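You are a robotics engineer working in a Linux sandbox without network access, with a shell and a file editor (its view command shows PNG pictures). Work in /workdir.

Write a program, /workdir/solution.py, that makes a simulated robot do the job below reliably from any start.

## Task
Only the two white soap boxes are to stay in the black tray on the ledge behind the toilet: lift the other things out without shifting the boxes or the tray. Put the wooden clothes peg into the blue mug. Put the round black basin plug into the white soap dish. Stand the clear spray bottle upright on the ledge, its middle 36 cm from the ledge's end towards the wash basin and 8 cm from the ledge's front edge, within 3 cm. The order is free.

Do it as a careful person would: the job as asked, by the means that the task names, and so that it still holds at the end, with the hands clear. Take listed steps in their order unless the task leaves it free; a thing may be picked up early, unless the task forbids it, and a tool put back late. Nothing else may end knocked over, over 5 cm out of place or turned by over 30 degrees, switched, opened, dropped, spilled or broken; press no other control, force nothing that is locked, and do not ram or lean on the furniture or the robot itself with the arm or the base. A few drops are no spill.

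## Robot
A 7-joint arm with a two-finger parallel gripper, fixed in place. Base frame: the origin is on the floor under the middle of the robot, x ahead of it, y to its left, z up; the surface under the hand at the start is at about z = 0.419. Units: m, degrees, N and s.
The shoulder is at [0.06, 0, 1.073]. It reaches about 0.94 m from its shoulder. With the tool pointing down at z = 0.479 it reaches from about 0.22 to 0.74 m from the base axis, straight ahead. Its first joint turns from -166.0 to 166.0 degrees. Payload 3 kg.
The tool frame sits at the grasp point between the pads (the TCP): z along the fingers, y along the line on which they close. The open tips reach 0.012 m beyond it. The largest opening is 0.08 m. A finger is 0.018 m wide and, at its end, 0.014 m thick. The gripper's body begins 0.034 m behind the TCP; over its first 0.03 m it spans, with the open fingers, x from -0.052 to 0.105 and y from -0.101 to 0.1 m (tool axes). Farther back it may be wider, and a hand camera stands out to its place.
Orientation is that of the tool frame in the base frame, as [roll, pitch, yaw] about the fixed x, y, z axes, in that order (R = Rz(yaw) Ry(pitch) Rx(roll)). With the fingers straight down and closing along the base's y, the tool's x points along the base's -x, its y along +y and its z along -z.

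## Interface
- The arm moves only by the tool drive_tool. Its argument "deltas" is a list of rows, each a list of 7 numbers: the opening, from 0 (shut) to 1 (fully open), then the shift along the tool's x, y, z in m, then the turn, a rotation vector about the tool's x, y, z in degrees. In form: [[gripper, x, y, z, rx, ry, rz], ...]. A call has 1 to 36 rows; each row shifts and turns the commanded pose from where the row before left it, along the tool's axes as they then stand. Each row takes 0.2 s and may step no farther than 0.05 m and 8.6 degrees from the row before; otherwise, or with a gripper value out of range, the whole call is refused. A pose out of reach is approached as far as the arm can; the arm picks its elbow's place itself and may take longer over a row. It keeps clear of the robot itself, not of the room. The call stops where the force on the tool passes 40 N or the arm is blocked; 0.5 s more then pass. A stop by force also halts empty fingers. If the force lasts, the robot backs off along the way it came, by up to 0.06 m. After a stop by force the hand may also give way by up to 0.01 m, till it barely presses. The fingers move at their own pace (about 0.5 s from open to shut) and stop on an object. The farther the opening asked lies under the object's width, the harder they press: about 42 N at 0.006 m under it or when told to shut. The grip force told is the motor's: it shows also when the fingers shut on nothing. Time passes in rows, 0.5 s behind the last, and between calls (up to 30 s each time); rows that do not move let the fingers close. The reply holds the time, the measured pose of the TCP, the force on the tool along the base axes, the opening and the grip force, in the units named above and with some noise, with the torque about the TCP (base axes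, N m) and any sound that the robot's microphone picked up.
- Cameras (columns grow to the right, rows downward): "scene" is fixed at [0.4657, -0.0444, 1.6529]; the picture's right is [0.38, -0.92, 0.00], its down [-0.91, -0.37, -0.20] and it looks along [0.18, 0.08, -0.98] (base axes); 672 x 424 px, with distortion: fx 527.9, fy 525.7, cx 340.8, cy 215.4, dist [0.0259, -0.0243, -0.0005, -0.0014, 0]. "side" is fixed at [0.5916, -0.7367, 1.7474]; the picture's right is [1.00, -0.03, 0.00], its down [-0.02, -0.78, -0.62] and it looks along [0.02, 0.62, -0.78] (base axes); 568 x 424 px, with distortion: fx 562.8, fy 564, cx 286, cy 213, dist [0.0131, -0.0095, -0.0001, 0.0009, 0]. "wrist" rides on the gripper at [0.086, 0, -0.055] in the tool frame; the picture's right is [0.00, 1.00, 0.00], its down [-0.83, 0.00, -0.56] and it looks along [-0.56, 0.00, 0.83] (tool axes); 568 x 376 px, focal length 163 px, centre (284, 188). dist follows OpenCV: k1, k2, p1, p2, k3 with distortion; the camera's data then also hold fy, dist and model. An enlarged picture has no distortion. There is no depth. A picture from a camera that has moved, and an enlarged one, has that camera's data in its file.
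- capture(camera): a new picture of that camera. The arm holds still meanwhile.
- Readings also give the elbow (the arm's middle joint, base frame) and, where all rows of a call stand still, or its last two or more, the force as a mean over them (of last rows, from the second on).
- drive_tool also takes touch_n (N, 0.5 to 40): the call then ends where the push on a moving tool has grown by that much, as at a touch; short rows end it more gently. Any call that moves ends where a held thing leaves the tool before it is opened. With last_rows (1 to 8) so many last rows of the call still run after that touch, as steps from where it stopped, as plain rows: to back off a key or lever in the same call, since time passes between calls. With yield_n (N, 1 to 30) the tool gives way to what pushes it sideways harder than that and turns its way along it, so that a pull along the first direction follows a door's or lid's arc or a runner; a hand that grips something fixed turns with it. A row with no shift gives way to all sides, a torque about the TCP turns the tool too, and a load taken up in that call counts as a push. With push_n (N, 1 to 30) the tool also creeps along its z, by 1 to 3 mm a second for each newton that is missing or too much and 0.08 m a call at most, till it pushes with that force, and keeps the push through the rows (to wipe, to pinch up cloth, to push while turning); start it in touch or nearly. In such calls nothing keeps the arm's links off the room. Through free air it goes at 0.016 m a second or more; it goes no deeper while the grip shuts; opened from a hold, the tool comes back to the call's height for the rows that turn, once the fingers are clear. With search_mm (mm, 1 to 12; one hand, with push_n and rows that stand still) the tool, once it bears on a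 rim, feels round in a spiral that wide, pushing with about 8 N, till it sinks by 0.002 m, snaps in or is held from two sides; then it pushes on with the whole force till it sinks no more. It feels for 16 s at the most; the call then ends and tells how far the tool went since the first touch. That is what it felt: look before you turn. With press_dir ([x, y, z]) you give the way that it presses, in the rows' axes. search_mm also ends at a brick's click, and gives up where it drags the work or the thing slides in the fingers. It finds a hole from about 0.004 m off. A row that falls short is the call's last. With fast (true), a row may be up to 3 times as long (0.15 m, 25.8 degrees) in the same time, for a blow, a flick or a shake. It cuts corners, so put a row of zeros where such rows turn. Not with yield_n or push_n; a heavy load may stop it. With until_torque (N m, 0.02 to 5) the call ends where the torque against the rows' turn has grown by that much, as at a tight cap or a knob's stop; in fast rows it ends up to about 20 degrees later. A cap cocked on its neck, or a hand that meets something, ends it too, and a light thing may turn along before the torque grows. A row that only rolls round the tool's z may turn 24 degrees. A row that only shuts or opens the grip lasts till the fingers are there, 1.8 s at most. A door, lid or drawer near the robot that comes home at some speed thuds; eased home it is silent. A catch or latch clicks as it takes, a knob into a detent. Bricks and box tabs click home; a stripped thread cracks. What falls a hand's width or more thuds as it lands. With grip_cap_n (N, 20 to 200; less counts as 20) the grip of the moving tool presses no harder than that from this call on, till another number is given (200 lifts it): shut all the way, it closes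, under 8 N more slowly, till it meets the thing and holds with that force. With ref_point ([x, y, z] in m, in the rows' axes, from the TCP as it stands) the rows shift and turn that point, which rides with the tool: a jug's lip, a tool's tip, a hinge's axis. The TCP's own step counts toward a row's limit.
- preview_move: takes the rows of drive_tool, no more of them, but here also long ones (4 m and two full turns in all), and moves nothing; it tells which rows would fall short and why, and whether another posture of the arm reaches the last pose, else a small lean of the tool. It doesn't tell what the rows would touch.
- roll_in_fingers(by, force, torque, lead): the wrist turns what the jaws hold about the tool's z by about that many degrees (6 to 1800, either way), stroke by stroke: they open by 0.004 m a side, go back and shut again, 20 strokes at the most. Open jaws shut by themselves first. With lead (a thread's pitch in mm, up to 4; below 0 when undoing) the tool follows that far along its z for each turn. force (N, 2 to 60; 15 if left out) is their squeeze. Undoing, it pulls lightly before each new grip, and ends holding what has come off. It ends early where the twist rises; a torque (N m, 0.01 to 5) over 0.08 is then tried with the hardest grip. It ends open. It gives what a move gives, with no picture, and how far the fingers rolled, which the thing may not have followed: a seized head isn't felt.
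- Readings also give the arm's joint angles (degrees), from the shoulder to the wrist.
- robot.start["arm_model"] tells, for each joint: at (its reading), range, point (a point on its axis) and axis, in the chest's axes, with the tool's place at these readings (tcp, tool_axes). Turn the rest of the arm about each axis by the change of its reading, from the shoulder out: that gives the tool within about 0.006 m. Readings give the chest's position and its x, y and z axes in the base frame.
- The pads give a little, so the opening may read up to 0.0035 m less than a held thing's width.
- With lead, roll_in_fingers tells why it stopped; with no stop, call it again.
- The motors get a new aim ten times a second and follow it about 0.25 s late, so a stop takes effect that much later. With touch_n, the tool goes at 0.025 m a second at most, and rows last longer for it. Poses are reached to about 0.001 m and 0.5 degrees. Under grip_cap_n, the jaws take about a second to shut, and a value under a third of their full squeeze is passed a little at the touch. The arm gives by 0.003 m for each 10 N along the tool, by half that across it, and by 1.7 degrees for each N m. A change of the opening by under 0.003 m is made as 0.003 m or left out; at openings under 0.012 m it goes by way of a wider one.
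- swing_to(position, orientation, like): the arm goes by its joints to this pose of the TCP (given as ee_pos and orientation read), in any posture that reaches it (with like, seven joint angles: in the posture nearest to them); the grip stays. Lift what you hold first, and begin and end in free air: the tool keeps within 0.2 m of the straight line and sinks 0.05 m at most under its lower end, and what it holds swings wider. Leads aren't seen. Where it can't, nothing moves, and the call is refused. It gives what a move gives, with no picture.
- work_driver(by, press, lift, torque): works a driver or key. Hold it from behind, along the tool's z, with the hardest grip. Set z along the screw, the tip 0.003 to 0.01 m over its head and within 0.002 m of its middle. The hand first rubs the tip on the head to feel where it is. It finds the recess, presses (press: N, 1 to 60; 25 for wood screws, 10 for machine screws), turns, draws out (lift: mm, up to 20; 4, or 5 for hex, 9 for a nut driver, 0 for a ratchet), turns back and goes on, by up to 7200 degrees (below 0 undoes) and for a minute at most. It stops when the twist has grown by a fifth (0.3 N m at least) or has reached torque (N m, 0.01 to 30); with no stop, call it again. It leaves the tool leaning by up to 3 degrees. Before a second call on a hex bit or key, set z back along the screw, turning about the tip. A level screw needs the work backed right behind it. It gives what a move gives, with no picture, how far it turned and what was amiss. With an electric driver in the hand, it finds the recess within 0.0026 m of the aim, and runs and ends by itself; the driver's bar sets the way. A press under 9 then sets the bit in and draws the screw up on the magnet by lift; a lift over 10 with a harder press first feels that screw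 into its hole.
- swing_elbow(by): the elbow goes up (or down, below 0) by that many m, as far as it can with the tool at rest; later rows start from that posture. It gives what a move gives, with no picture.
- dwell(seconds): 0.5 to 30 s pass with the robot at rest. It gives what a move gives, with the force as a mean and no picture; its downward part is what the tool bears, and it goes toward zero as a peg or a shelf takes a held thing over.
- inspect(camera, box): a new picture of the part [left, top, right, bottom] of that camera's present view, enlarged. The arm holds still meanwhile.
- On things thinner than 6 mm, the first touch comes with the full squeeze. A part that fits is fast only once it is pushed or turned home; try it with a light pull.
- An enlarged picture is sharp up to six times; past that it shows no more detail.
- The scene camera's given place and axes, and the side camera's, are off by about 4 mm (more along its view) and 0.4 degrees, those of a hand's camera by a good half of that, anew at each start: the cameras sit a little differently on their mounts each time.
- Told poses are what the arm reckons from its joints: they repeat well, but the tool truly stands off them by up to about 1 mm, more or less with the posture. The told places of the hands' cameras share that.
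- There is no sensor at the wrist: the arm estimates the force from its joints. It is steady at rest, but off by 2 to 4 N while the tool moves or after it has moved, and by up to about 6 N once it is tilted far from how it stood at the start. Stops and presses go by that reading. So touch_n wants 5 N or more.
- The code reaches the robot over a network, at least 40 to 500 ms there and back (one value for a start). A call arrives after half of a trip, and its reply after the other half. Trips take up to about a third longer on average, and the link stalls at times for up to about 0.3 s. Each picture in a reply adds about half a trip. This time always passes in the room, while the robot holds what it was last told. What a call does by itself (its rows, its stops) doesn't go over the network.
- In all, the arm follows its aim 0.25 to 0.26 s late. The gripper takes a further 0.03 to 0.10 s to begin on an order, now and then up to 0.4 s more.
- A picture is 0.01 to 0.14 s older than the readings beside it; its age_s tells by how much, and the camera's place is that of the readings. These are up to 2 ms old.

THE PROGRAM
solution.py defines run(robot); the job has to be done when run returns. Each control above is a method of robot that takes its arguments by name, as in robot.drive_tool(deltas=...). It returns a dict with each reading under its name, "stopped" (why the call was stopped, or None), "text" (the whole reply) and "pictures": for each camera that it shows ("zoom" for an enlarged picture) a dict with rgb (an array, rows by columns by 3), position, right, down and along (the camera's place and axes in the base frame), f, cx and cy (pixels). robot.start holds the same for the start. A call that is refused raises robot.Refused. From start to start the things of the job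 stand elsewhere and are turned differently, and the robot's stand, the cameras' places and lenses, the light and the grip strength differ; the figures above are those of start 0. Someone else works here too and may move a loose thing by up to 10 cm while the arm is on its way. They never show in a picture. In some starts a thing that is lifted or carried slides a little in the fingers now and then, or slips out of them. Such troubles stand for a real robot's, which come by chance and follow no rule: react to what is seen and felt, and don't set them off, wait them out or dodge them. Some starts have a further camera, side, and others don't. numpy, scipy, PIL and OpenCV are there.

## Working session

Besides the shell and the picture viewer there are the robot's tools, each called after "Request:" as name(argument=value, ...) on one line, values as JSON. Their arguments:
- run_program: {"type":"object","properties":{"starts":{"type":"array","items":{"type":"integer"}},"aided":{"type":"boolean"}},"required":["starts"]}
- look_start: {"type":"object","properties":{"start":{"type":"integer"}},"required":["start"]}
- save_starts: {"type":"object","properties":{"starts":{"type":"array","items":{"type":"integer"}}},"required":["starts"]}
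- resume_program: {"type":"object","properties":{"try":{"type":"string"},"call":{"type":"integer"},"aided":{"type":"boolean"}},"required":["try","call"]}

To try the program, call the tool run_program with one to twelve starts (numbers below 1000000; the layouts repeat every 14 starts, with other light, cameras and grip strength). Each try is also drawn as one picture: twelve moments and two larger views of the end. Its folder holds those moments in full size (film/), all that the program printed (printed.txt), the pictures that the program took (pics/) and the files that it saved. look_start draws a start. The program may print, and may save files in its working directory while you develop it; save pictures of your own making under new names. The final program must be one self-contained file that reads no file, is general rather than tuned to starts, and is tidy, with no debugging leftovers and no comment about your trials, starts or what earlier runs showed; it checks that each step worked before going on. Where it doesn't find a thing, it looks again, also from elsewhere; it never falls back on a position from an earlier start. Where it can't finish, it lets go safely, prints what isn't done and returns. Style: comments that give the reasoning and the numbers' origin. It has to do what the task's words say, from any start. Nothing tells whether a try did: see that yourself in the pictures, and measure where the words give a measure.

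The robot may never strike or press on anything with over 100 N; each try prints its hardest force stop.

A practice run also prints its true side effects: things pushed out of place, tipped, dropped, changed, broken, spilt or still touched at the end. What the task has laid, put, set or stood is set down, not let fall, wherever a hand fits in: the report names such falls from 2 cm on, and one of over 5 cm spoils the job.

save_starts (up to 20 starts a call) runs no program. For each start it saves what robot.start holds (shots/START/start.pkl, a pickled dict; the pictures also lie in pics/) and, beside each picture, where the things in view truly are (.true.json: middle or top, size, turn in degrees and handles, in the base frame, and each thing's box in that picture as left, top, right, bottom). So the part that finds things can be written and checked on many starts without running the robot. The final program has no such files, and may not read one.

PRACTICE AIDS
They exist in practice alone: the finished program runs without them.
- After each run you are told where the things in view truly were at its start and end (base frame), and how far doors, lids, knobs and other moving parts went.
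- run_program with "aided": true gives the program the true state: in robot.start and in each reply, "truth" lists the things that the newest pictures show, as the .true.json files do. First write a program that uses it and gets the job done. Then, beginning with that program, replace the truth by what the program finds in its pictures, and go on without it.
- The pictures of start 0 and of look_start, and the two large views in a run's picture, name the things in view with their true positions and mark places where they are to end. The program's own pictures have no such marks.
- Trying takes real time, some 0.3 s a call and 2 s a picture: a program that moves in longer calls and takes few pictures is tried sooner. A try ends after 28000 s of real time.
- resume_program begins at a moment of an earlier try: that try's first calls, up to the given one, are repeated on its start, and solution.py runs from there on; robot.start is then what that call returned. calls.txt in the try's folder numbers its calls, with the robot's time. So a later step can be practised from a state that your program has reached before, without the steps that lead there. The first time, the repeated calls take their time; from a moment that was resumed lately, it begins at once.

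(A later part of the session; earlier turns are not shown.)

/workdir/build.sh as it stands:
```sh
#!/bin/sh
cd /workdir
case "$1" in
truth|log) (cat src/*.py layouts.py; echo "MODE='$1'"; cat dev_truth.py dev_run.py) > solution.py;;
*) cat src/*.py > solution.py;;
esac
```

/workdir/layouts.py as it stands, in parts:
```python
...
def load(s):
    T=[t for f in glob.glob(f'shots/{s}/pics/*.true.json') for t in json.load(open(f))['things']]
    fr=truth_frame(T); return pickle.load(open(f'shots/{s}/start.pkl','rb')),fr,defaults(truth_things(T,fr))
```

```bash
cd /workdir && cat src/d_see.py src/e_job.py; cat dev_truth.py dev_run.py layouts.py
```

```text
# ------------------------------------------------------------------------------------------------
# Seeing
# ------------------------------------------------------------------------------------------------

class Picture:
    """A picture with its camera's pose in the ledge's frame."""

    def __init__(self, data, frame, correction=0):
        self.data = data
        self.height, self.width = data["rgb"].shape[:2]
        self.camera = shifted(relative(frame, camera_pose(data)), correction)

    def project(self, points):
        """Columns and rows at which the points show."""
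        seen = (points - self.camera.p.astype(points.dtype)) @ self.camera.R.astype(points.dtype)
        depth = np.maximum(seen[..., 2], 0.004)
        x, y = seen[..., 0] / depth, seen[..., 1] / depth
        if self.data.get("dist") is not None:
            k1, k2, p1, p2, k3 = map(float, self.data["dist"])
            r2 = np.minimum(x * x + y * y, 1.5)  # the polynomial means nothing far outside the picture
            gain = 1 + r2 * (k1 + r2 * (k2 + r2 * k3))
            x, y = x * gain + 2 * p1 * x * y + p2 * (r2 + 2 * x * x), y * gain + p1 * (r2 + 2 * y * y) + 2 * p2 * x * y
        f = self.data["f"]
        return np.stack([f * x + self.data["cx"], self.data.get("fy", f) * y + self.data["cy"]], -1)


def camera_pose(data):
    return Pose(np.array(data["position"]), np.array([data["right"], data["down"], data["along"]]).T)


class Eyes:
    def __init__(self, robot, arm):
        self.robot, self.arm = robot, arm
        self.wide = robot.start["pictures"]["wrist"]
        self.mount = relative(arm.pose, camera_pose(self.wide))
        self.correction = np.zeros(3)

    def take(self, points=None):
        """A picture from the hand's camera, enlarged to the points if any are given."""
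        tool = self.arm.pose
        if points is None:
            data = self.robot.capture(camera="wrist")["pictures"]["wrist"]
        else:
            whole = Picture(self.wide, self.arm.frame)
            whole.camera = absolute(tool, self.mount)
            size = np.array([whole.width, whole.height])
            pixels = np.clip(whole.project(points), 0, size)
            low, high = pixels.min(0), pixels.max(0)
            half = size / 2 * np.clip(((high - low) / size).max(), 1 / 6, 1)  # it is sharp up to six times
            middle = np.clip((low + high) / 2, half, size - half)
            box = np.r_[middle - half, middle + half].round().astype(int).tolist()
            data = self.robot.inspect(camera="wrist", box=box)["pictures"]["zoom"]
        return Picture(data, self.arm.frame, tool.R @ self.correction)


def around(kind, pose, margin):
    """Points that take in a thing at a pose, with a margin."""
    return (carried(pose, mantle(SHAPES[kind], 0.03))[:, None] + margin * np.vstack([np.eye(3), -np.eye(3)])).reshape(-1, 3)


# ------------------------------------------------------------------------------------------------
# The job
# ------------------------------------------------------------------------------------------------

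TOUCH = 7  # N; the force reading is off by up to 4 N while the arm moves
GOOD = 0.003  # clearance with which a plan is taken without looking for another
ROUNDS = 14  # three moves, and setbacks to spare

# Stretches of the ledge (from v to v) that one look from above takes in. Tilted by 34 degrees, the
# hand has its camera looking straight down, and the arm leans away from the wall.
STRETCHES = [(-LEDGE_LENGTH, -0.27), (-0.33, 0.03)]
UNSEEN = block(-0.06, LEDGE_DEPTH, -LEDGE_LENGTH, 0.02, 0, 0.22)  # all that may stand on the ledge


class Job:
    def __init__(self, robot):
        self.arm = Arm(robot)
        self.eyes = Eyes(robot, self.arm)
        self.things = {}

    def solids(self):
        return (obstacles(self.things) if self.things else ROOM + [UNSEEN]) + [LEDGE]

    def take_view(self, v, u=-0.01, z=0.29):
        """Bring the hand's camera over the ledge."""
        pose = Pose(np.array([u, v, z]), tool_axes(0, 34, 180))
        q = self.arm.postures(pose)
        q = q[self.arm.link_clearance(q, self.solids()) > 0.03]
        if not len(q):
            raise Setback("a viewpoint is out of reach")
        best = np.argmax(np.minimum(self.arm.play(q), 25) - 0.1 * np.abs(q - self.arm.joints).max(1))
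        self.arm.swing(q[best], self.solids())

    def survey(self):
        self.arm.set_gap(FULL_GAP)
        pictures = []
        for v0, v1 in STRETCHES:
            self.take_view((v0 + v1) / 2 + 0.02)
            pictures.append(self.eyes.take(mantle([block(-0.05, LEDGE_DEPTH, v0, v1, 0, 0.1)], 0.1)))
        self.things = self.eyes.find(pictures, self.things)

    def pending(self):
        """The things that aren't where they belong, in the order that leaves the most room: the
        plug has to be gone before the bottle can pass behind the boxes."""
        peg, plug, bottle = (pose_of(self.things[name]).p for name in ("peg", "plug", "bottle"))
        done = {"peg": inside(peg, self.things["mug"]) > 0, "plug": inside(plug, self.things["dish"]) > 0.028,
                "bottle": np.linalg.norm(bottle[:2] - BOTTLE_GOAL) < 0.022}
        return [name for name in done if not done[name]]

    def choose(self, pending):
        """The first move with clearance enough; failing that, the one with the most."""
        planners = [Planner(self.arm, self.things, name) for name in pending]
        if "peg" in pending:
            planners.insert(1, Dragger(self.arm, self.things))
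        found = []
        for planner in planners:
            plan = planner.plan()
            if plan:
                found.append((planner, plan))
                if plan.room >= GOOD:
                    break
        if not found:
            raise Setback("there is no free way to move anything")
        return max(found, key=lambda pair: pair[1].room)

    def reach(self, planner, plan):
        """Go in to a thing in short steps, with a look after each, since it may be moved at any time.
        Gives its last seen pose and the way that the hand came."""
        arm, planned = self.arm, self.things[planner.name]
        arm.swing(plan.posture, self.solids())
        arm.set_gap(planner.jaws.open)
        far, near, grasp = plan.approach
        way = [far]
        arm.go(far)
        try:
            for pose in between(far, near, 0.04, 90) + between(near, grasp, 0.014, 90) + [None]:
                seen = self.eyes.track(planner.name, self.things)
                if seen is None or apart(seen, planned) > 0.005:
                    raise Setback(f"the {planner.name} isn't where it was")
                if pose:
                    way.append(shifted(pose, pose_of(seen).p - pose_of(planned).p))
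                    stopped = arm.move(way[-1], touch_n=TOUCH)
                    if stopped and np.linalg.norm(arm.pose.p - grasp.p) > 0.003:
                        raise Setback(f"the hand met something on its way to the {planner.name}")
        except Setback:
            arm.go(*way[-2::-1])
            raise
        return seen, way

    def drag(self, planner, plan):
        self.reach(planner, plan)
        self.arm.move(shifted(plan.carry[0], self.arm.pose.p - plan.approach[-1].p), step=0.003, touch_n=2 * TOUCH)
        self.arm.go(*plan.retreat)

    def transfer(self, planner, plan):
        arm, name, jaws = self.arm, planner.name, planner.jaws
        seen, way = self.reach(planner, plan)
        # The pads give, and the plug's knob sinks into them: the opening reads up to 7 mm less.
        if not -0.008 < arm.set_gap(0) - jaws.width < 0.003:
            arm.set_gap(jaws.open)
            arm.go(*way[::-1])
            raise Setback(f"the fingers missed the {name}")
        held = relative(arm.pose, pose_of(seen))
        held = self.eyes.hold(name, held) or held
        park = False
        for _ in range(8):
            held, trouble = self.carry(name, held, plan)
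            if not trouble:
                return
            print(f"Carrying the {name}: {trouble}.")
            if held is None:
                break
            # Pads within 1 cm of the bottle's shoulder call for a new grip.
            park = park or (name == "bottle" and relative(held, Pose(np.zeros(3), np.eye(3))).p[2] > 0.108)
            plan = (None if park else Planner(arm, self.things, name).delivery(held)) \
                or Planner(arm, self.things, name, park=True).delivery(held)
            if plan is None:
                break
        self.let_go(name, held)
        raise Setback(f"the {name} has to be taken up again")

    def carry(self, name, held, plan):
        """Carry and put down, watching the hold. Gives the hold (None if it is lost) and what went
        wrong, if anything."""
        arm, jaws = self.arm, JAWS[name]
        *route, release = plan.carry
        above = route[-1]
        route = between(arm.pose, route[0], 0.02, 90) + route[1:] + between(above, release, 0.03, 90)[:-1]
        goal = {"peg": "mug", "plug": "dish"}.get(name)
        # The bottle passes low, so a slide has to be seen within a step. The others have more room.
        looks = range(len(route) - 1, -1, -1 if name == "bottle" else -3)
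        for i, pose in enumerate(route):
            stopped = arm.move(pose, step=0.008)
            if arm.reading["width"] < jaws.width - 0.009:
                return None, "it slipped out"
            if stopped or i in looks:
                seen = self.eyes.hold(name, held)
                if seen is None:
                    return held, "it can't be seen in the fingers"
                if stopped or drift(name, held, seen) > 0.004:
                    return seen, "it slid in the fingers"
            if goal and i in looks and np.linalg.norm(pose.p - above.p) < 0.04:
                seen = self.eyes.track(goal, self.things)
                if seen is None or apart(seen, self.things[goal]) > 0.005:
                    return held, f"the {goal} isn't where it was"
        # Down till it stands: 1.5 mm more make about 5 N. The peg hangs free in the mug.
        arm.move(shifted(release, -0.0015 * UP * (name != "peg")), step=0.005, touch_n=TOUCH)
        if arm.pose.p[2] - release.p[2] > 0.006:
            return held, "it met something on the way down"
        arm.set_gap(jaws.loose)
        arm.go(*plan.retreat, step=0.015)
        return held, None

    def let_go(self, name, held):
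        """Lower what is still held till it bears, open and back away."""
        arm = self.arm
        if held is not None:
            arm.move(shifted(arm.pose, -carried(absolute(arm.pose, held), mantle(SHAPES[name], 0.01))[:, 2].min() * UP),
                     step=0.005, touch_n=TOUCH)
        arm.set_gap(JAWS[name].loose)
        planner = Planner(arm, self.things, name)
        way_out = -0.055 * arm.pose.R[:, 2] if name == "bottle" else 0.05 * UP
        arm.go(*planner.stand_off(Option(0, AMPLE, arm.pose, way_out), [])[1:], step=0.015)

    def run(self):
        self.arm.frame = self.eyes.find_ledge()
        self.take_view(-0.3)
        self.eyes.take()
        for _ in range(ROUNDS):
            try:
                self.survey()
                pending = self.pending()
                if not pending:
                    return
                planner, plan = self.choose(pending)
                print(type(planner).__name__, planner.name, 'room %.1f' % (plan.room * 1000), eul(plan.approach[-1]), eul(plan.carry[-1]))
                (self.drag if isinstance(planner, Dragger) else self.transfer)(planner, plan)
            except Setback as setback:
                print(f"Setback: {setback}.")


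def drift(kind, a, b):
    """How far any part of a thing moves between two of its poses."""
    body = mantle(SHAPES[kind], 0.03)
    return np.linalg.norm(carried(a, body) - carried(b, body), axis=1).max()


def apart(a, b):
    return drift(a.kind, pose_of(a), pose_of(b))


def run(robot):
    Job(robot).run()

import sys,warnings,time
warnings.simplefilter('ignore')
def eul(p):
    a=Rotation.from_matrix(p.R).as_euler('ZYZ',degrees=True); return '(%.0f,%.0f,%.0f)'%(a[0],180-a[1],a[2])
np.set_printoptions(precision=4,suppress=True,linewidth=200)
NAMES={'peg':'clothes peg','plug':'basin plug','bottle':'plain spray bottle'}
class Logged:
    def __init__(s,robot):
        s.r=robot; s.start=robot.start; s.Refused=robot.Refused; s.last={}; s.now={}; s.T=[]; s.frame=None; s.n=0; s.ee=robot.start['ee_pos']; s.grip=0
        s.note('start',robot.start)
    def note(s,name,rep):
        T=rep.get('truth')
        if rep.get('stopped'): print('  [%d %s] stopped:'%(s.n,name),rep['stopped'][:70])
        if 'ee_pos' in rep: s.ee=rep['ee_pos']; s.grip=rep['grip_force']
        if not T: return
        s.T=T
        if s.frame is None:
            if not any(t['name']=='toilet ledge' for t in T): return
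            s.frame=truth_frame(T)
        ee=s.frame.R.T@(np.array(s.ee)-s.frame.p)
        for k,t in truth_things(T,s.frame).items():
            o=s.last.get(k); s.now[k]=t
            if o is None or np.abs(np.subtract(t[1:4],o[1:4])).max()>.0021 or abs(wrap(t.yaw-o.yaw))>3:
                if o is not None and not (k in NAMES and s.grip>5 and np.linalg.norm(ee-t[1:4])<(.16 if k=='bottle' else .08)): print('  [%d %s t=%s] TRUTH %s'%(s.n,name,rep.get('time'),k),np.round(o[1:],3),'->',np.round(t[1:],3),'tcp',ee.round(3))
                s.last[k]=t
    def __getattr__(s,name):
        f=getattr(s.r,name)
        def g(**k):
            s.n+=1; rep=f(**k); s.note(name,rep); return rep
        return g
RealEyes=Eyes
class Saving(RealEyes):
    tag=''; extra=None
    def take(s,points=None):
        p=super().take(points); d=dict(p.data); d['rgb']=cv2.imencode('.png',d['rgb'])[1]
        pickle.dump(dict(data=d,tag=s.tag,extra=s.extra,T=s.robot.T,now={k:tuple(v) for k,v in s.robot.now.items()},frame=tuple(s.arm.frame),tframe=s.robot.frame and tuple(s.robot.frame),reading={k:s.arm.reading[k] for k in('ee_pos','orientation','width','joint angles','time')},gap=s.arm.gap),open('c%03d.pkl'%s.robot.n,'wb'))
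        s.tag=''; s.extra=None
        return p
class TruthEyes(Saving):
    def find_ledge(s): return s.robot.frame
    def find(s,pictures,known):
        s.robot.capture(camera='scene'); return defaults(s.robot.now)
    def track(s,name,things):
        s.tag='track '+name; s.take(around(things[name].kind,pose_of(things[name]),.015)); return s.robot.now[name]
    def hold(s,name,held):
        s.tag='hold '+name; s.extra=tuple(held); tool=s.arm.pose; s.take(around(name,absolute(tool,held),.012))
        t=[t for t in s.robot.T if t['name']==NAMES[name]]
        if not t: return held
        c=relative(tool,relative(s.arm.frame,Pose(np.array(t[0]['centre']),np.eye(3)))).p
        d=c-carried(held,np.array({'peg':[0,-.004,.005],'plug':[0,0,.015],'bottle':[0,0,.082]}[name]))
        return shifted(held,d*[1,0,1]) if np.linalg.norm(d)>.0025 else held

Eyes=TruthEyes if MODE=='truth' else Saving
def run(robot):
    sys.stdout=open('log.txt','w',buffering=1); t=time.time()
    st=dict(robot.start); pickle.dump(st,open('start.pkl','wb'))
    Job(Logged(robot)).run(); print('real time %.0f cpu %.0f'%(time.time()-t,time.process_time()))
import json,glob,pickle
def truth_things(T,frame):
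    out={}
    fy=np.degrees(np.arctan2(frame.R[1,0],frame.R[0,0]))
    for t in T:
        n=t['name']
        if 'yaw' not in t or 'centre' not in t: continue
        p=frame.R.T@(np.array(t['centre'])-frame.p); yaw=wrap(t['yaw']-fy); z=t['foot_top_z'][0]-.589
        d=turn('z',yaw)
        if n=='clothes peg': q=p+d@[0,.004,0]; out['peg']=Thing('peg',q[0],q[1],z,yaw)
        if n=='mug': q=p-d@[.0185,0,0]; out['mug']=Thing('mug',q[0],q[1],z,yaw)
        if n=='plain spray bottle': out['bottle']=Thing('bottle',p[0],p[1],z,wrap(yaw+180))
        if n=='basin plug': out['plug']=Thing('plug',p[0],p[1],z,0.)
        if n=='soap dish': out['dish']=Thing('dish',p[0],p[1],z,yaw)
        if n=='tray': out['tray']=Thing('tray',p[0],p[1],z,wrap(yaw+90))
        if n=='dispenser lid': out['dispenser']=Thing('dispenser',p[0],p[1],0,yaw)
        if n=='soap box': out['box1' if p[1]>-.135 else 'box2']=Thing('box',p[0],p[1],z,yaw)
    return out
def truth_frame(T):
    t=[t for t in T if t['name']=='toilet ledge'][0]; R=turn('z',t['yaw']+90.)
    return Pose(np.array(t['top'])-R@[.08,-.46,0],R)
def defaults(th):
    return {'tray':Thing('tray',.059,-.133,0,0.),'box1':Thing('box',.042,-.068,.004,0.),'box2':Thing('box',.042,-.202,.004,0.),
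      'dispenser':Thing('dispenser',.09,min(-.694,th['mug'].v-.125),0,-125.)}|th
def load(s):
    T=[t for f in glob.glob(f'shots/{s}/pics/*.true.json') for t in json.load(open(f))['things']]
    fr=truth_frame(T); return pickle.load(open(f'shots/{s}/start.pkl','rb')),fr,defaults(truth_things(T,fr))
```

```bash
cd /workdir && ./build.sh truth && python -c "import solution" && ls runs | tail -5
```

```text
010_start6
010_start8
010_start9
011_start1
011_start2
```

Request:
run_program(starts=[0,2,3,12], aided=true)

```text
start 0: the program ran to its end; ended at 277 s after 267 calls; force stops 0; side effects: none; picture: runs/012_start0/film.png
truly, at the start (base frame, m): clothes peg middle [0.665, 0.211, 0.598], turned 0.0 degrees; mug middle [0.728, -0.199, 0.636], turned 0.0 degrees; plain spray bottle middle [0.755, 0.3, 0.675], turned -110.0 degrees; toilet ledge top [0.713, -0.11, 0.589], turned -90.0 degrees; basin plug middle [0.745, 0.215, 0.608], turned -90.0 degrees; soap dish middle [0.7, -0.099, 0.601], turned 0.0 degrees; flush button middle [0.735, -0.14, 0.998], slid to -0.0 (shut 0.0, open 0.012)
truly, at the end (base frame, m): clothes peg middle [0.712, -0.201, 0.617], turned 140.0 degrees; mug middle [0.728, -0.199, 0.636], turned 0.0 degrees; plain spray bottle middle [0.714, -0.01, 0.671], turned -101.0 degrees; toilet ledge top [0.713, -0.11, 0.589], turned -90.0 degrees; basin plug middle [0.702, -0.099, 0.613], turned -140.0 degrees; soap dish middle [0.7, -0.099, 0.601], turned 0.0 degrees; plain spray trigger middle [0.718, 0.015, 0.763], turned to -0.0 degrees (shut 0.0, open 22.0); plain spray head middle [0.715, -0.004, 0.695], turned -101.0 degrees; soap box middle [0.675, 0.282, 0.61], turned 0.0 degrees; soap box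 middle [0.675, 0.148, 0.61], turned 0.0 degrees; tray middle [0.692, 0.217, 0.597], turned -90.0 degrees; flush button middle [0.735, -0.14, 0.998], slid to -0.0 (shut 0.0, open 0.012); hand spray middle [0.568, 0.252, 0.445], turned -90.0 degrees
truly, parts that move: flush button slides from 0 (shut) to 12 (open) mm: -0 at the start, -0 to -0 on the way, -0 at the end; beige jaw turns from 0 (shut) to 16 (open) degrees: -0 at the start, -0 to -0 on the way, -0 at the end; dispenser key slides from 0 (shut) to 8 (open) mm: -0 at the start, -0 to -0 on the way, -0 at the end; plain spray trigger turns from 0 (shut) to 22 (open) degrees: -0 at the start, -0 to -0 on the way, -0 at the end; angle valve knob turns from 0 (shut) to 90 (open) degrees: 90 at the start, 90 to 90 on the way, 90 at the end; toilet lid turns from 0 (shut) to 99 (open) degrees: -0 at the start, -0 to -0 on the way, -0 at the end

start 2: the program ran to its end; ended at 253 s after 287 calls; force stops 0; side effects: none; picture: runs/012_start2/film.png
truly, at the start (base frame, m): clothes peg middle [0.665, 0.211, 0.598], turned 0.0 degrees; mug middle [0.728, -0.209, 0.636], turned 0.0 degrees; plain spray bottle middle [0.755, 0.3, 0.675], turned -110.0 degrees; toilet ledge top [0.713, -0.11, 0.589], turned -90.0 degrees; basin plug middle [0.745, 0.215, 0.608], turned -90.0 degrees; soap dish middle [0.7, -0.109, 0.601], turned 0.0 degrees; plain spray head middle [0.757, 0.305, 0.699], turned -110.0 degrees; plain spray trigger middle [0.764, 0.323, 0.767], turned to -0.0 degrees (shut 0.0, open 22.0); soap box middle [0.675, 0.282, 0.61], turned 0.0 degrees; beige jaw middle [0.661, 0.219, 0.598], turned to -0.0 degrees (shut 0.0, open 16.0); soap box middle [0.675, 0.148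, 0.61], turned 0.0 degrees; tray middle [0.692, 0.217, 0.597], turned -90.0 degrees; flush button middle [0.735, -0.14, 0.998], slid to -0.0 (shut 0.0, open 0.012)
truly, at the end (base frame, m): clothes peg middle [0.714, -0.223, 0.633], turned 75.0 degrees; mug middle [0.728, -0.209, 0.636], turned 0.0 degrees; plain spray bottle middle [0.711, -0.01, 0.671], turned -95.0 degrees; toilet ledge top [0.713, -0.11, 0.589], turned -90.0 degrees; basin plug middle [0.7, -0.109, 0.613], turned -140.0 degrees; soap dish middle [0.7, -0.109, 0.601], turned 0.0 degrees; plain spray trigger middle [0.713, 0.015, 0.763], turned to -0.0 degrees (shut 0.0, open 22.0); plain spray head middle [0.711, -0.004, 0.695], turned -95.0 degrees; soap box middle [0.675, 0.282, 0.61], turned 0.0 degrees; soap box middle [0.675, 0.148, 0.61], turned 0.0 degrees; tray middle [0.692, 0.217, 0.597], turned -90.0 degrees; flush button middle [0.735, -0.14, 0.998], slid to -0.0 (shut 0.0, open 0.012); hand spray trigger middle [0.61, 0.252, 0.465], turned to -0.0 degrees (shut 0.0, open 10.0); hand spray middle [0.568, 0.252, 0.445], turned -90.0 degrees
truly, parts that move: plain spray trigger turns from 0 (shut) to 22 (open) degrees: -0 at the start, -0 to -0 on the way, -0 at the end; beige jaw turns from 0 (shut) to 16 (open) degrees: -0 at the start, -0 to -0 on the way, -0 at the end; flush button slides from 0 (shut) to 12 (open) mm: -0 at the start, -0 to -0 on the way, -0 at the end; dispenser key slides from 0 (shut) to 8 (open) mm: -0 at the start, -0 to -0 on the way, -0 at the end; hand spray trigger turns from 0 (shut) to 10 (open) degrees: -0 at the start, -0 to -0 on the way, -0 at the end; angle valve knob turns from 0 (shut) to 90 (open) degrees: 90 at the start, 90 to 90 on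 the way, 90 at the end; toilet lid turns from 0 (shut) to 99 (open) degrees: -0 at the start, -0 to -0 on the way, -0 at the end

start 3: the program ran to its end; ended at 244 s after 280 calls; force stops 0; side effects: none; picture: runs/012_start3/film.png
truly, at the start (base frame, m): clothes peg middle [0.765, 0.161, 0.598], turned 0.0 degrees; mug middle [0.828, -0.293, 0.636], turned 0.0 degrees; plain spray bottle middle [0.855, 0.25, 0.675], turned -110.0 degrees; toilet ledge top [0.813, -0.16, 0.589], turned -90.0 degrees; basin plug middle [0.845, 0.165, 0.608], turned -90.0 degrees; soap dish middle [0.789, -0.194, 0.601], turned 180.0 degrees; flush button middle [0.835, -0.19, 0.998], slid to -0.0 (shut 0.0, open 0.012)
truly, at the end (base frame, m): clothes peg middle [0.818, -0.291, 0.632], turned 71.0 degrees; mug middle [0.828, -0.293, 0.636], turned 0.0 degrees; plain spray bottle middle [0.813, -0.06, 0.671], turned -123.0 degrees; toilet ledge top [0.813, -0.16, 0.589], turned -90.0 degrees; basin plug middle [0.79, -0.193, 0.613], turned -135.0 degrees; soap dish middle [0.789, -0.194, 0.601], turned 180.0 degrees; plain spray trigger middle [0.827, -0.039, 0.763], turned to -0.0 degrees (shut 0.0, open 22.0); plain spray head middle [0.816, -0.055, 0.695], turned -123.0 degrees; soap box middle [0.775, 0.232, 0.61], turned 0.0 degrees; soap box middle [0.775, 0.098, 0.61], turned 0.0 degrees; tray middle [0.792, 0.167, 0.597], turned -90.0 degrees; flush button middle [0.835, -0.19, 0.998], slid to -0.0 (shut 0.0, open 0.012); hand spray trigger middle [0.71, 0.202, 0.465], turned to -0.0 degrees (shut 0.0, open 10.0); hand spray middle [0.668, 0.202, 0.445], turned -90.0 degrees
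truly, parts that move: flush button slides from 0 (shut) to 12 (open) mm: -0 at the start, -0 to -0 on the way, -0 at the end; beige jaw turns from 0 (shut) to 16 (open) degrees: -0 at the start, -0 to -0 on the way, -0 at the end; dispenser key slides from 0 (shut) to 8 (open) mm: -0 at the start, -0 to -0 on the way, -0 at the end; hand spray trigger turns from 0 (shut) to 10 (open) degrees: -0 at the start, -0 to -0 on the way, -0 at the end; plain spray trigger turns from 0 (shut) to 22 (open) degrees: -0 at the start, -0 to -0 on the way, -0 at the end; angle valve knob turns from 0 (shut) to 90 (open) degrees: 90 at the start, 90 to 90 on the way, 90 at the end; toilet lid turns from 0 (shut) to 99 (open) degrees: -0 at the start, -0 to -0 on the way, -0 at the end

start 12: the program ran to its end; ended at 319 s after 264 calls; force stops 0; side effects: none; picture: runs/012_start12/film.png
truly, at the start (base frame, m): clothes peg middle [0.497, 0.372, 0.598], turned 45.0 degrees; mug middle [0.831, 0.128, 0.636], turned 45.0 degrees; plain spray bottle middle [0.498, 0.499, 0.675], turned -65.0 degrees; toilet ledge top [0.759, 0.18, 0.589], turned -45.0 degrees; basin plug middle [0.551, 0.432, 0.608], turned -45.0 degrees; soap dish middle [0.741, 0.178, 0.601], turned 45.0 degrees; plain spray head middle [0.496, 0.504, 0.699], turned -65.0 degrees; plain spray trigger middle [0.488, 0.521, 0.767], turned to -0.0 degrees (shut 0.0, open 22.0); soap box middle [0.454, 0.429, 0.61], turned 45.0 degrees; beige jaw middle [0.49, 0.375, 0.598], turned to -0.0 degrees (shut 0.0, open 16.0); tray middle [0.512, 0.395, 0.597], turned -45.0 degrees
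truly, at the end (base frame, m): clothes peg middle [0.835, 0.126, 0.632], turned -145.0 degrees; mug middle [0.831, 0.128, 0.636], turned 45.0 degrees; plain spray bottle middle [0.689, 0.251, 0.671], turned -61.0 degrees; toilet ledge top [0.759, 0.18, 0.589], turned -45.0 degrees; basin plug middle [0.742, 0.178, 0.613], turned -95.0 degrees; soap dish middle [0.741, 0.178, 0.601], turned 45.0 degrees; plain spray trigger middle [0.676, 0.273, 0.763], turned to -0.0 degrees (shut 0.0, open 22.0); plain spray head middle [0.686, 0.256, 0.695], turned -61.0 degrees; soap box middle [0.455, 0.429, 0.61], turned 45.0 degrees; soap box middle [0.549, 0.335, 0.61], turned 45.0 degrees; tray middle [0.513, 0.395, 0.597], turned -45.0 degrees; flush button middle [0.795, 0.173, 0.998], slid to -0.0 (shut 0.0, open 0.012); hand spray trigger middle [0.429, 0.362, 0.465], turned to -0.0 degrees (shut 0.0, open 10.0); hand spray middle [0.4, 0.333, 0.445], turned -45.0 degrees
truly, parts that move: plain spray trigger turns from 0 (shut) to 22 (open) degrees: -0 at the start, -0 to -0 on the way, -0 at the end; beige jaw turns from 0 (shut) to 16 (open) degrees: -0 at the start, -0 to -0 on the way, -0 at the end; flush button slides from 0 (shut) to 12 (open) mm: -0 at the start, -0 to -0 on the way, -0 at the end; hand spray trigger turns from 0 (shut) to 10 (open) degrees: -0 at the start, -0 to -0 on the way, -0 at the end; dispenser key slides from 0 (shut) to 8 (open) mm: -0 at the start, -0 to -0 on the way, -0 at the end; angle valve knob turns from 0 (shut) to 90 (open) degrees: 90 at the start, 90 to 90 on the way, 90 at the end; toilet lid turns from 0 (shut) to 99 (open) degrees: -0 at the start, -0 to -0 on the way, -0 at the end
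```

```bash
cd /workdir; for s in 0 2 3 12; do echo "== $s"; cat runs/012_start$s/log.txt; ls runs/012_start$s/c*.pkl | wc -l; done; du -sh runs/012_*
```

```text
== 0
Planner peg room 6.4 (0,55,180) (-20,15,0)
  [95 drive_tool t=98.8] TRUTH peg [  0.079  -0.551   0.019 161.   ] -> [  0.076  -0.554   0.007 140.   ] tcp [ 0.08  -0.55   0.089]
Planner plug room 7.2 (20,20,0) (-30,20,0)
  [169 drive_tool] stopped: stopped in row 5: the force on the tool changed by as much as was aske
Planner bottle room 8.6 (-25,80,180) (-15,80,180)
real time 331 cpu 5
89
== 2
Planner peg room 6.4 (0,55,180) (-20,15,0)
  [20 drive_tool t=23.2] TRUTH peg [ 0.032 -0.135  0.004  0.   ] -> [ 0.006 -0.122  0.004 -8.   ] tcp [-0.045 -0.135  0.052]
Setback: the peg isn't where it was.
Planner peg room 4.7 (-1,45,180) (-10,40,0)
  [116 drive_tool t=108.6] TRUTH peg [  0.084  -0.564   0.034 178.   ] -> [ 0.077 -0.572  0.009 75.   ] tcp [ 0.074 -0.561  0.101]
Planner plug room 7.2 (20,20,0) (-30,20,0)
  [187 drive_tool] stopped: stopped in row 5: the force on the tool changed by as much as was aske
Planner bottle room 8.6 (-25,80,180) (-15,80,180)
  [220 drive_tool t=207.1] TRUTH bottle [ 0.122 -0.05   0.004 70.   ] -> [ 0.123 -0.05   0.014 69.   ] tcp [ 0.12  -0.049  0.101]
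  [221 inspect t=None] TRUTH bottle [ 0.123 -0.05   0.014 69.   ] -> [ 0.123 -0.05   0.007 70.   ] tcp [ 0.12  -0.049  0.101]
Carrying the bottle: it slid in the fingers.
  [276 drive_tool] stopped: stopped in row 3: the force on the tool changed by as much as was aske
real time 308 cpu 7
95
== 3
Planner peg room 4.0 (0,45,180) (-10,40,0)
  [31 drive_tool t=29.4] TRUTH peg [ 0.032 -0.135  0.004  0.   ] -> [ 0.032 -0.134  0.02   0.   ] tcp [ 0.005 -0.135  0.037]
Carrying the peg: it slid in the fingers.
  [99 drive_tool t=85.8] TRUTH peg [  0.086  -0.597   0.028 156.   ] -> [  0.084  -0.596   0.007 160.   ] tcp [ 0.079 -0.594  0.095]
  [100 drive_tool t=87.2] TRUTH peg [  0.084  -0.596   0.007 160.   ] -> [  0.085  -0.587   0.007 -19.   ] tcp [ 0.056 -0.586  0.144]
  [102 drive_tool t=89.9] TRUTH peg [  0.085  -0.587   0.007 -19.   ] -> [ 0.081 -0.59   0.007 71.   ] tcp [ 0.027 -0.586  0.176]
Planner plug room 7.2 (20,20,0) (-25,20,-0)
  [177 drive_tool] stopped: stopped in row 5: the force on the tool changed by as much as was aske
Planner bottle room 8.0 (0,80,180) (-15,80,180)
  [267 drive_tool] stopped: stopped in row 3: the force on the tool changed by as much as was aske
real time 296 cpu 6
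90
== 12
Planner peg room 3.4 (0,25,180) (-10,45,-0)
  [93 drive_tool t=116.9] TRUTH peg [  0.086  -0.55    0.039 171.   ] -> [  0.095  -0.556   0.007 170.   ] tcp [ 0.079 -0.548  0.102]
Planner plug room 7.2 (20,20,0) (-30,20,0)
  [165 drive_tool] stopped: stopped in row 5: the force on the tool changed by as much as was aske
Planner bottle room 8.0 (-5,80,180) (0,80,180)
  [253 drive_tool] stopped: stopped in row 3: the force on the tool changed by as much as was aske
real time 370 cpu 8
87
50M	runs/012_start0
47M	runs/012_start12
62M	runs/012_start2
54M	runs/012_start3
```

```bash
cd /workdir && cat > corp.py <<'EOF'
import pickle,glob,cv2,numpy as np,sys
def rd(f):
    d=pickle.load(open(f,'rb')); d['data']['rgb']=cv2.imdecode(d['data']['rgb'],1); d['file']=f; return d
def files(run): return sorted(glob.glob(f'runs/{run}/c*.pkl'))
def sheet(ims,n,out,w=None):
    if w: ims=[cv2.resize(i,(w,int(w*i.shape[0]/i.shape[1])),interpolation=cv2.INTER_AREA) for i in ims]
    H=max(i.shape[0] for i in ims); W=max(i.shape[1] for i in ims)
    S=np.zeros((H*((len(ims)+n-1)//n),W*n,3),np.uint8)
    for k,i in enumerate(ims): S[k//n*H:k//n*H+i.shape[0],k%n*W:k%n*W+i.shape[1]]=i
    cv2.imwrite(out,S[...,::-1])
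def lab(im,t):
    im=im.copy(); cv2.putText(im,t,(5,22),0,.7,(255,0,255),2); return im
EOF
python - <<'EOF'
from corp import *
for f in files('012_start2'):
    d=rd(f); print(f[-8:-4],d['tag'],d['data']['rgb'].shape[:2],round(d['data']['f']),end=' | ')
ds=[rd(f) for f in files('012_start2')]
ims=[lab(d['data']['rgb'],d['file'][-8:-4]) for d in ds if not d['tag']]
sheet([ims[i] for i in (0,1,2,-2,-1,4)],2,'v/a.png',w=800)
EOF
```

```text
c004  (376, 568) 163 | c008  (376, 568) 309 | c011  (376, 568) 446 | c017 track peg (376, 568) 790 | c019 track peg (376, 568) 710 | c021 track peg (376, 568) 624 | c028  (376, 568) 307 | c031  (376, 568) 448 | c037 track peg (376, 568) 711 | c039 track peg (376, 568) 644 | c041 track peg (376, 568) 574 | c043 track peg (376, 568) 527 | c045 track peg (376, 568) 478 | c047 track peg (376, 568) 434 | c049 track peg (376, 568) 383 | c051 hold peg (376, 568) 407 | c053 hold peg (376, 568) 410 | c057 hold peg (376, 568) 410 | c061 hold peg (376, 568) 410 | c065 hold peg (376, 568) 410 | c069 hold peg (376, 568) 410 | c073 hold peg (376, 568) 418 | c077 hold peg (376, 568) 425 | c081 hold peg (376, 568) 424 | c085 hold peg (376, 568) 425 | c089 hold peg (376, 568) 422 | c093 hold peg (376, 568) 422 | c097 hold peg (376, 568) 425 | c101 hold peg (376, 568) 420 | c105 hold peg (376, 568) 412 | c109 hold peg (376, 568) 410 | c110 track mug (376, 568) 340 | c114 hold peg (376, 568) 410 | c123  (376, 568) 310 | c126  (376, 568) 446 | c132 track plug (376, 568) 971 | c134 track plug (376, 568) 886 | c136 track plug (376, 568) 700 | c138 track plug (376, 568) 650 | c140 track plug (376, 568) 600 | c142 track plug (376, 568) 550 | c144 track plug (376, 568) 485 | c146 hold plug (376, 568) 531 | c148 hold plug (376, 568) 531 | c152 hold plug (376, 568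) 531 | c156 hold plug (376, 568) 528 | c160 hold plug (376, 568) 531 | c164 hold plug (376, 568) 531 | c168 hold plug (376, 568) 531 | c172 hold plug (376, 568) 531 | c176 hold plug (376, 568) 528 | c180 hold plug (376, 568) 528 | c181 track dish (376, 568) 386 | c185 hold plug (376, 568) 528 | c186 track dish (376, 568) 307 | c194  (376, 568) 309 | c199  (376, 568) 448 | c205 track bottle (376, 568) 262 | c207 track bottle (376, 568) 227 | c209 track bottle (376, 568) 222 | c211 track bottle (376, 568) 211 | c213 track bottle (376, 568) 176 | c215 track bottle (376, 568) 163 | c217 track bottle (376, 568) 163 | c219 hold bottle (376, 568) 163 | c221 hold bottle (376, 568) 163 | c223 hold bottle (376, 568) 163 | c225 hold bottle (376, 568) 163 | c227 hold bottle (376, 568) 163 | c229 hold bottle (376, 568) 163 | c231 hold bottle (376, 568) 163 | c233 hold bottle (376, 568) 163 | c235 hold bottle (376, 568) 163 | c237 hold bottle (376, 568) 163 | c239 hold bottle (376, 568) 163 | c241 hold bottle (376, 568) 163 | c243 hold bottle (376, 568) 163 | c245 hold bottle (376, 568) 163 | c247 hold bottle (376, 568) 163 | c249 hold bottle (376, 568) 163 | c251 hold bottle (376, 568) 163 | c253 hold bottle (376, 568) 163 | c255 hold bottle (376, 568) 163 | c257 hold bottle (376, 568) 163 | c259 hold bottle (376, 568) 163 | c261 hold bottle (376, 568) 163 | c263 hold bottle (376, 568) 163 | c265 hold bottle (376, 568) 163 | c267 hold bottle (376, 568) 163 | c269 hold bottle (376, 568) 163 | c271 hold bottle (376, 568) 163 | c273 hold bottle (376, 568) 163 | c275 hold bottle (376, 568) 163 | c283  (376, 568) 309 | c286  (376, 568) 446 | 
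```

View /workdir/v/a.png

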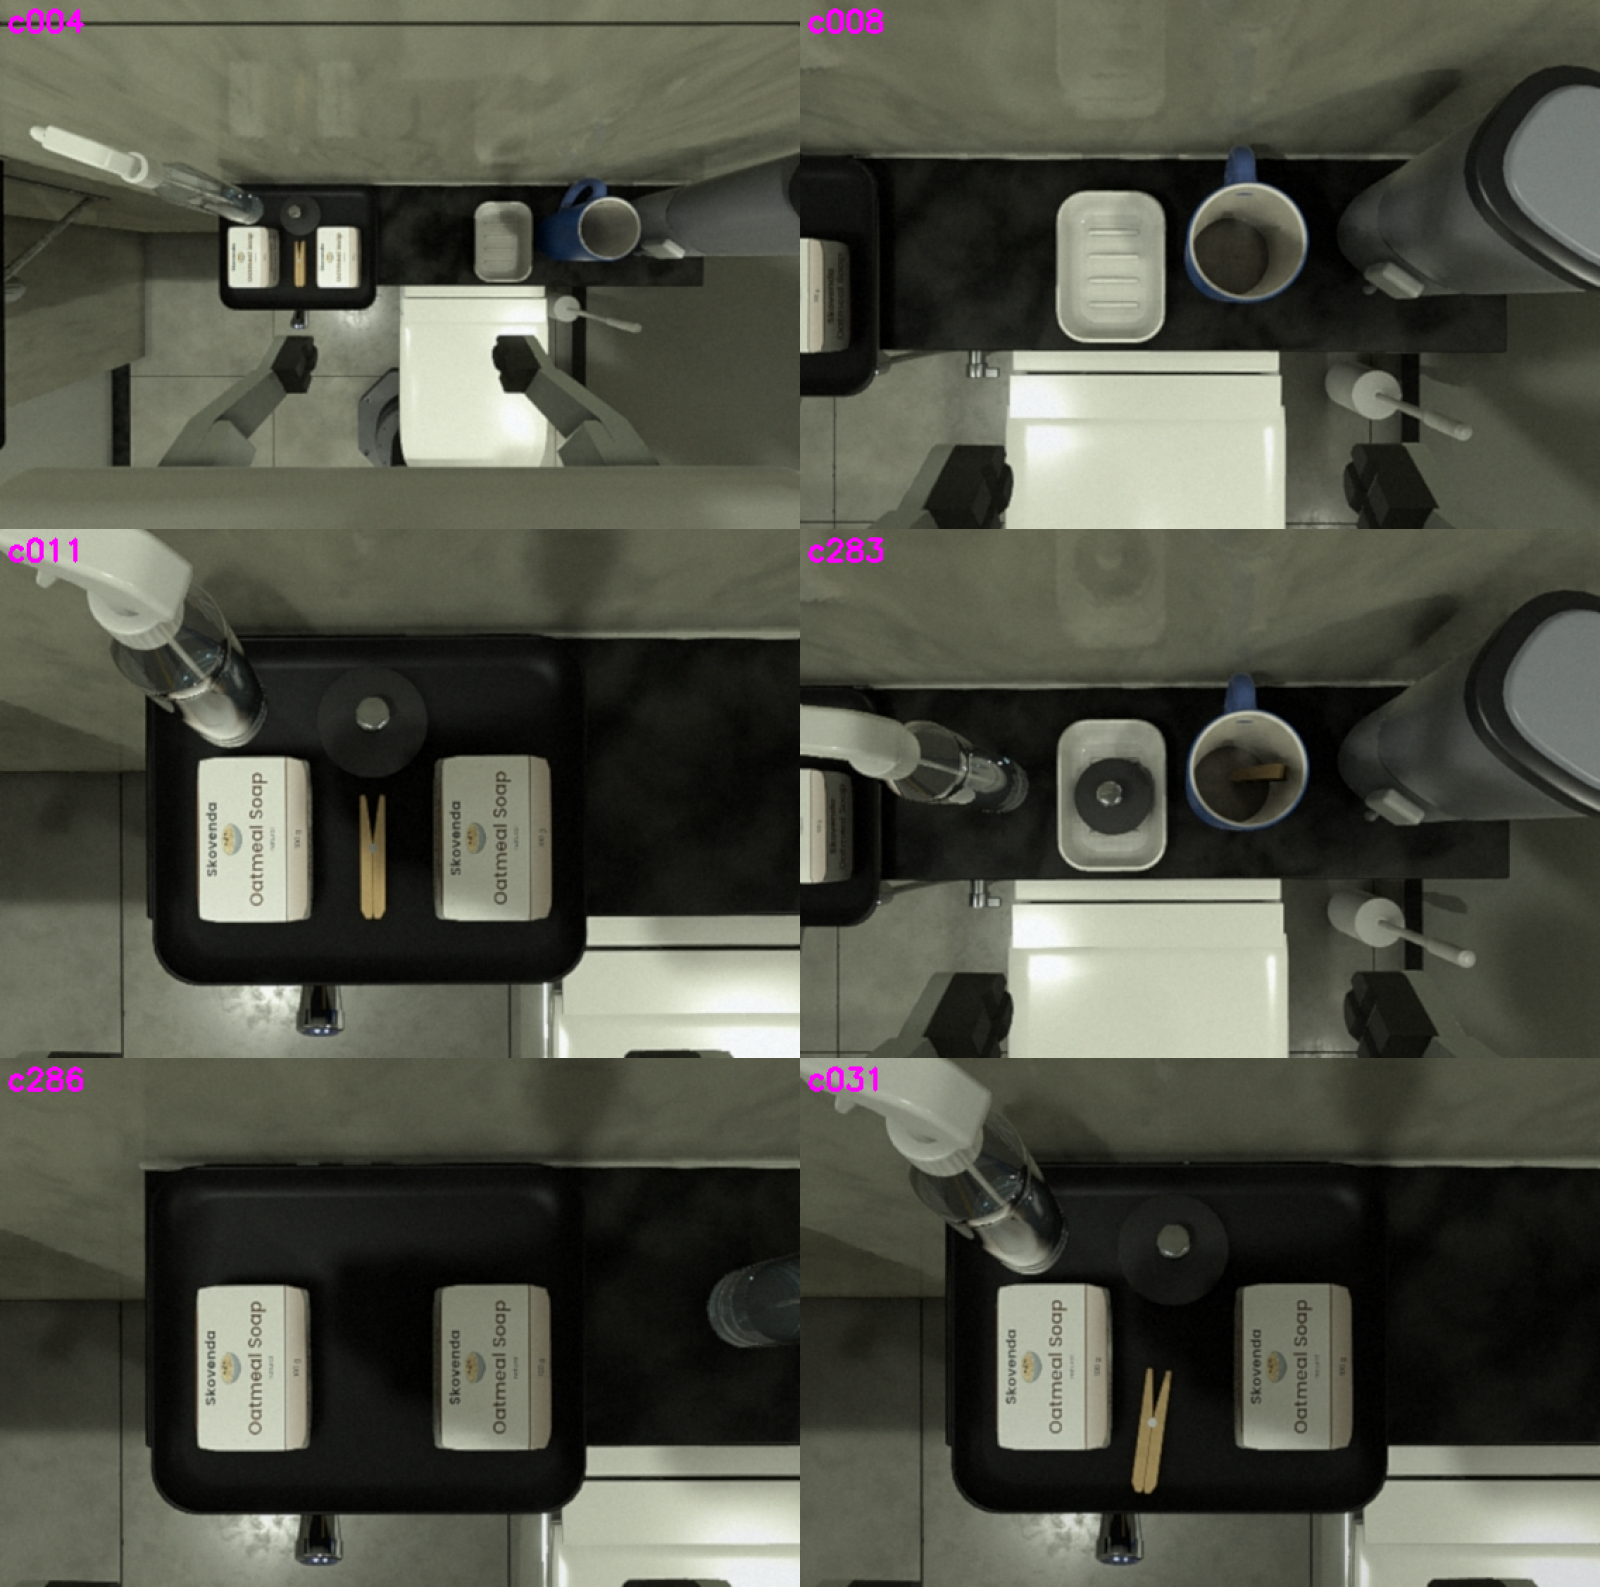

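```bash
cd /workdir && python - <<'EOF'
from corp import *
ims=[]
for n in (17,37,43,49,51,69,85,109,110,114,132,138,144,146,164,181,186,205,211,217,219,221,245,275):
    d=rd('runs/012_start2/c%03d.pkl'%n); ims.append(lab(d['data']['rgb'],'%d %s'%(n,d['tag'])))
sheet(ims,4,'v/a.png',w=480)
EOF
```

```text
(no output)
```

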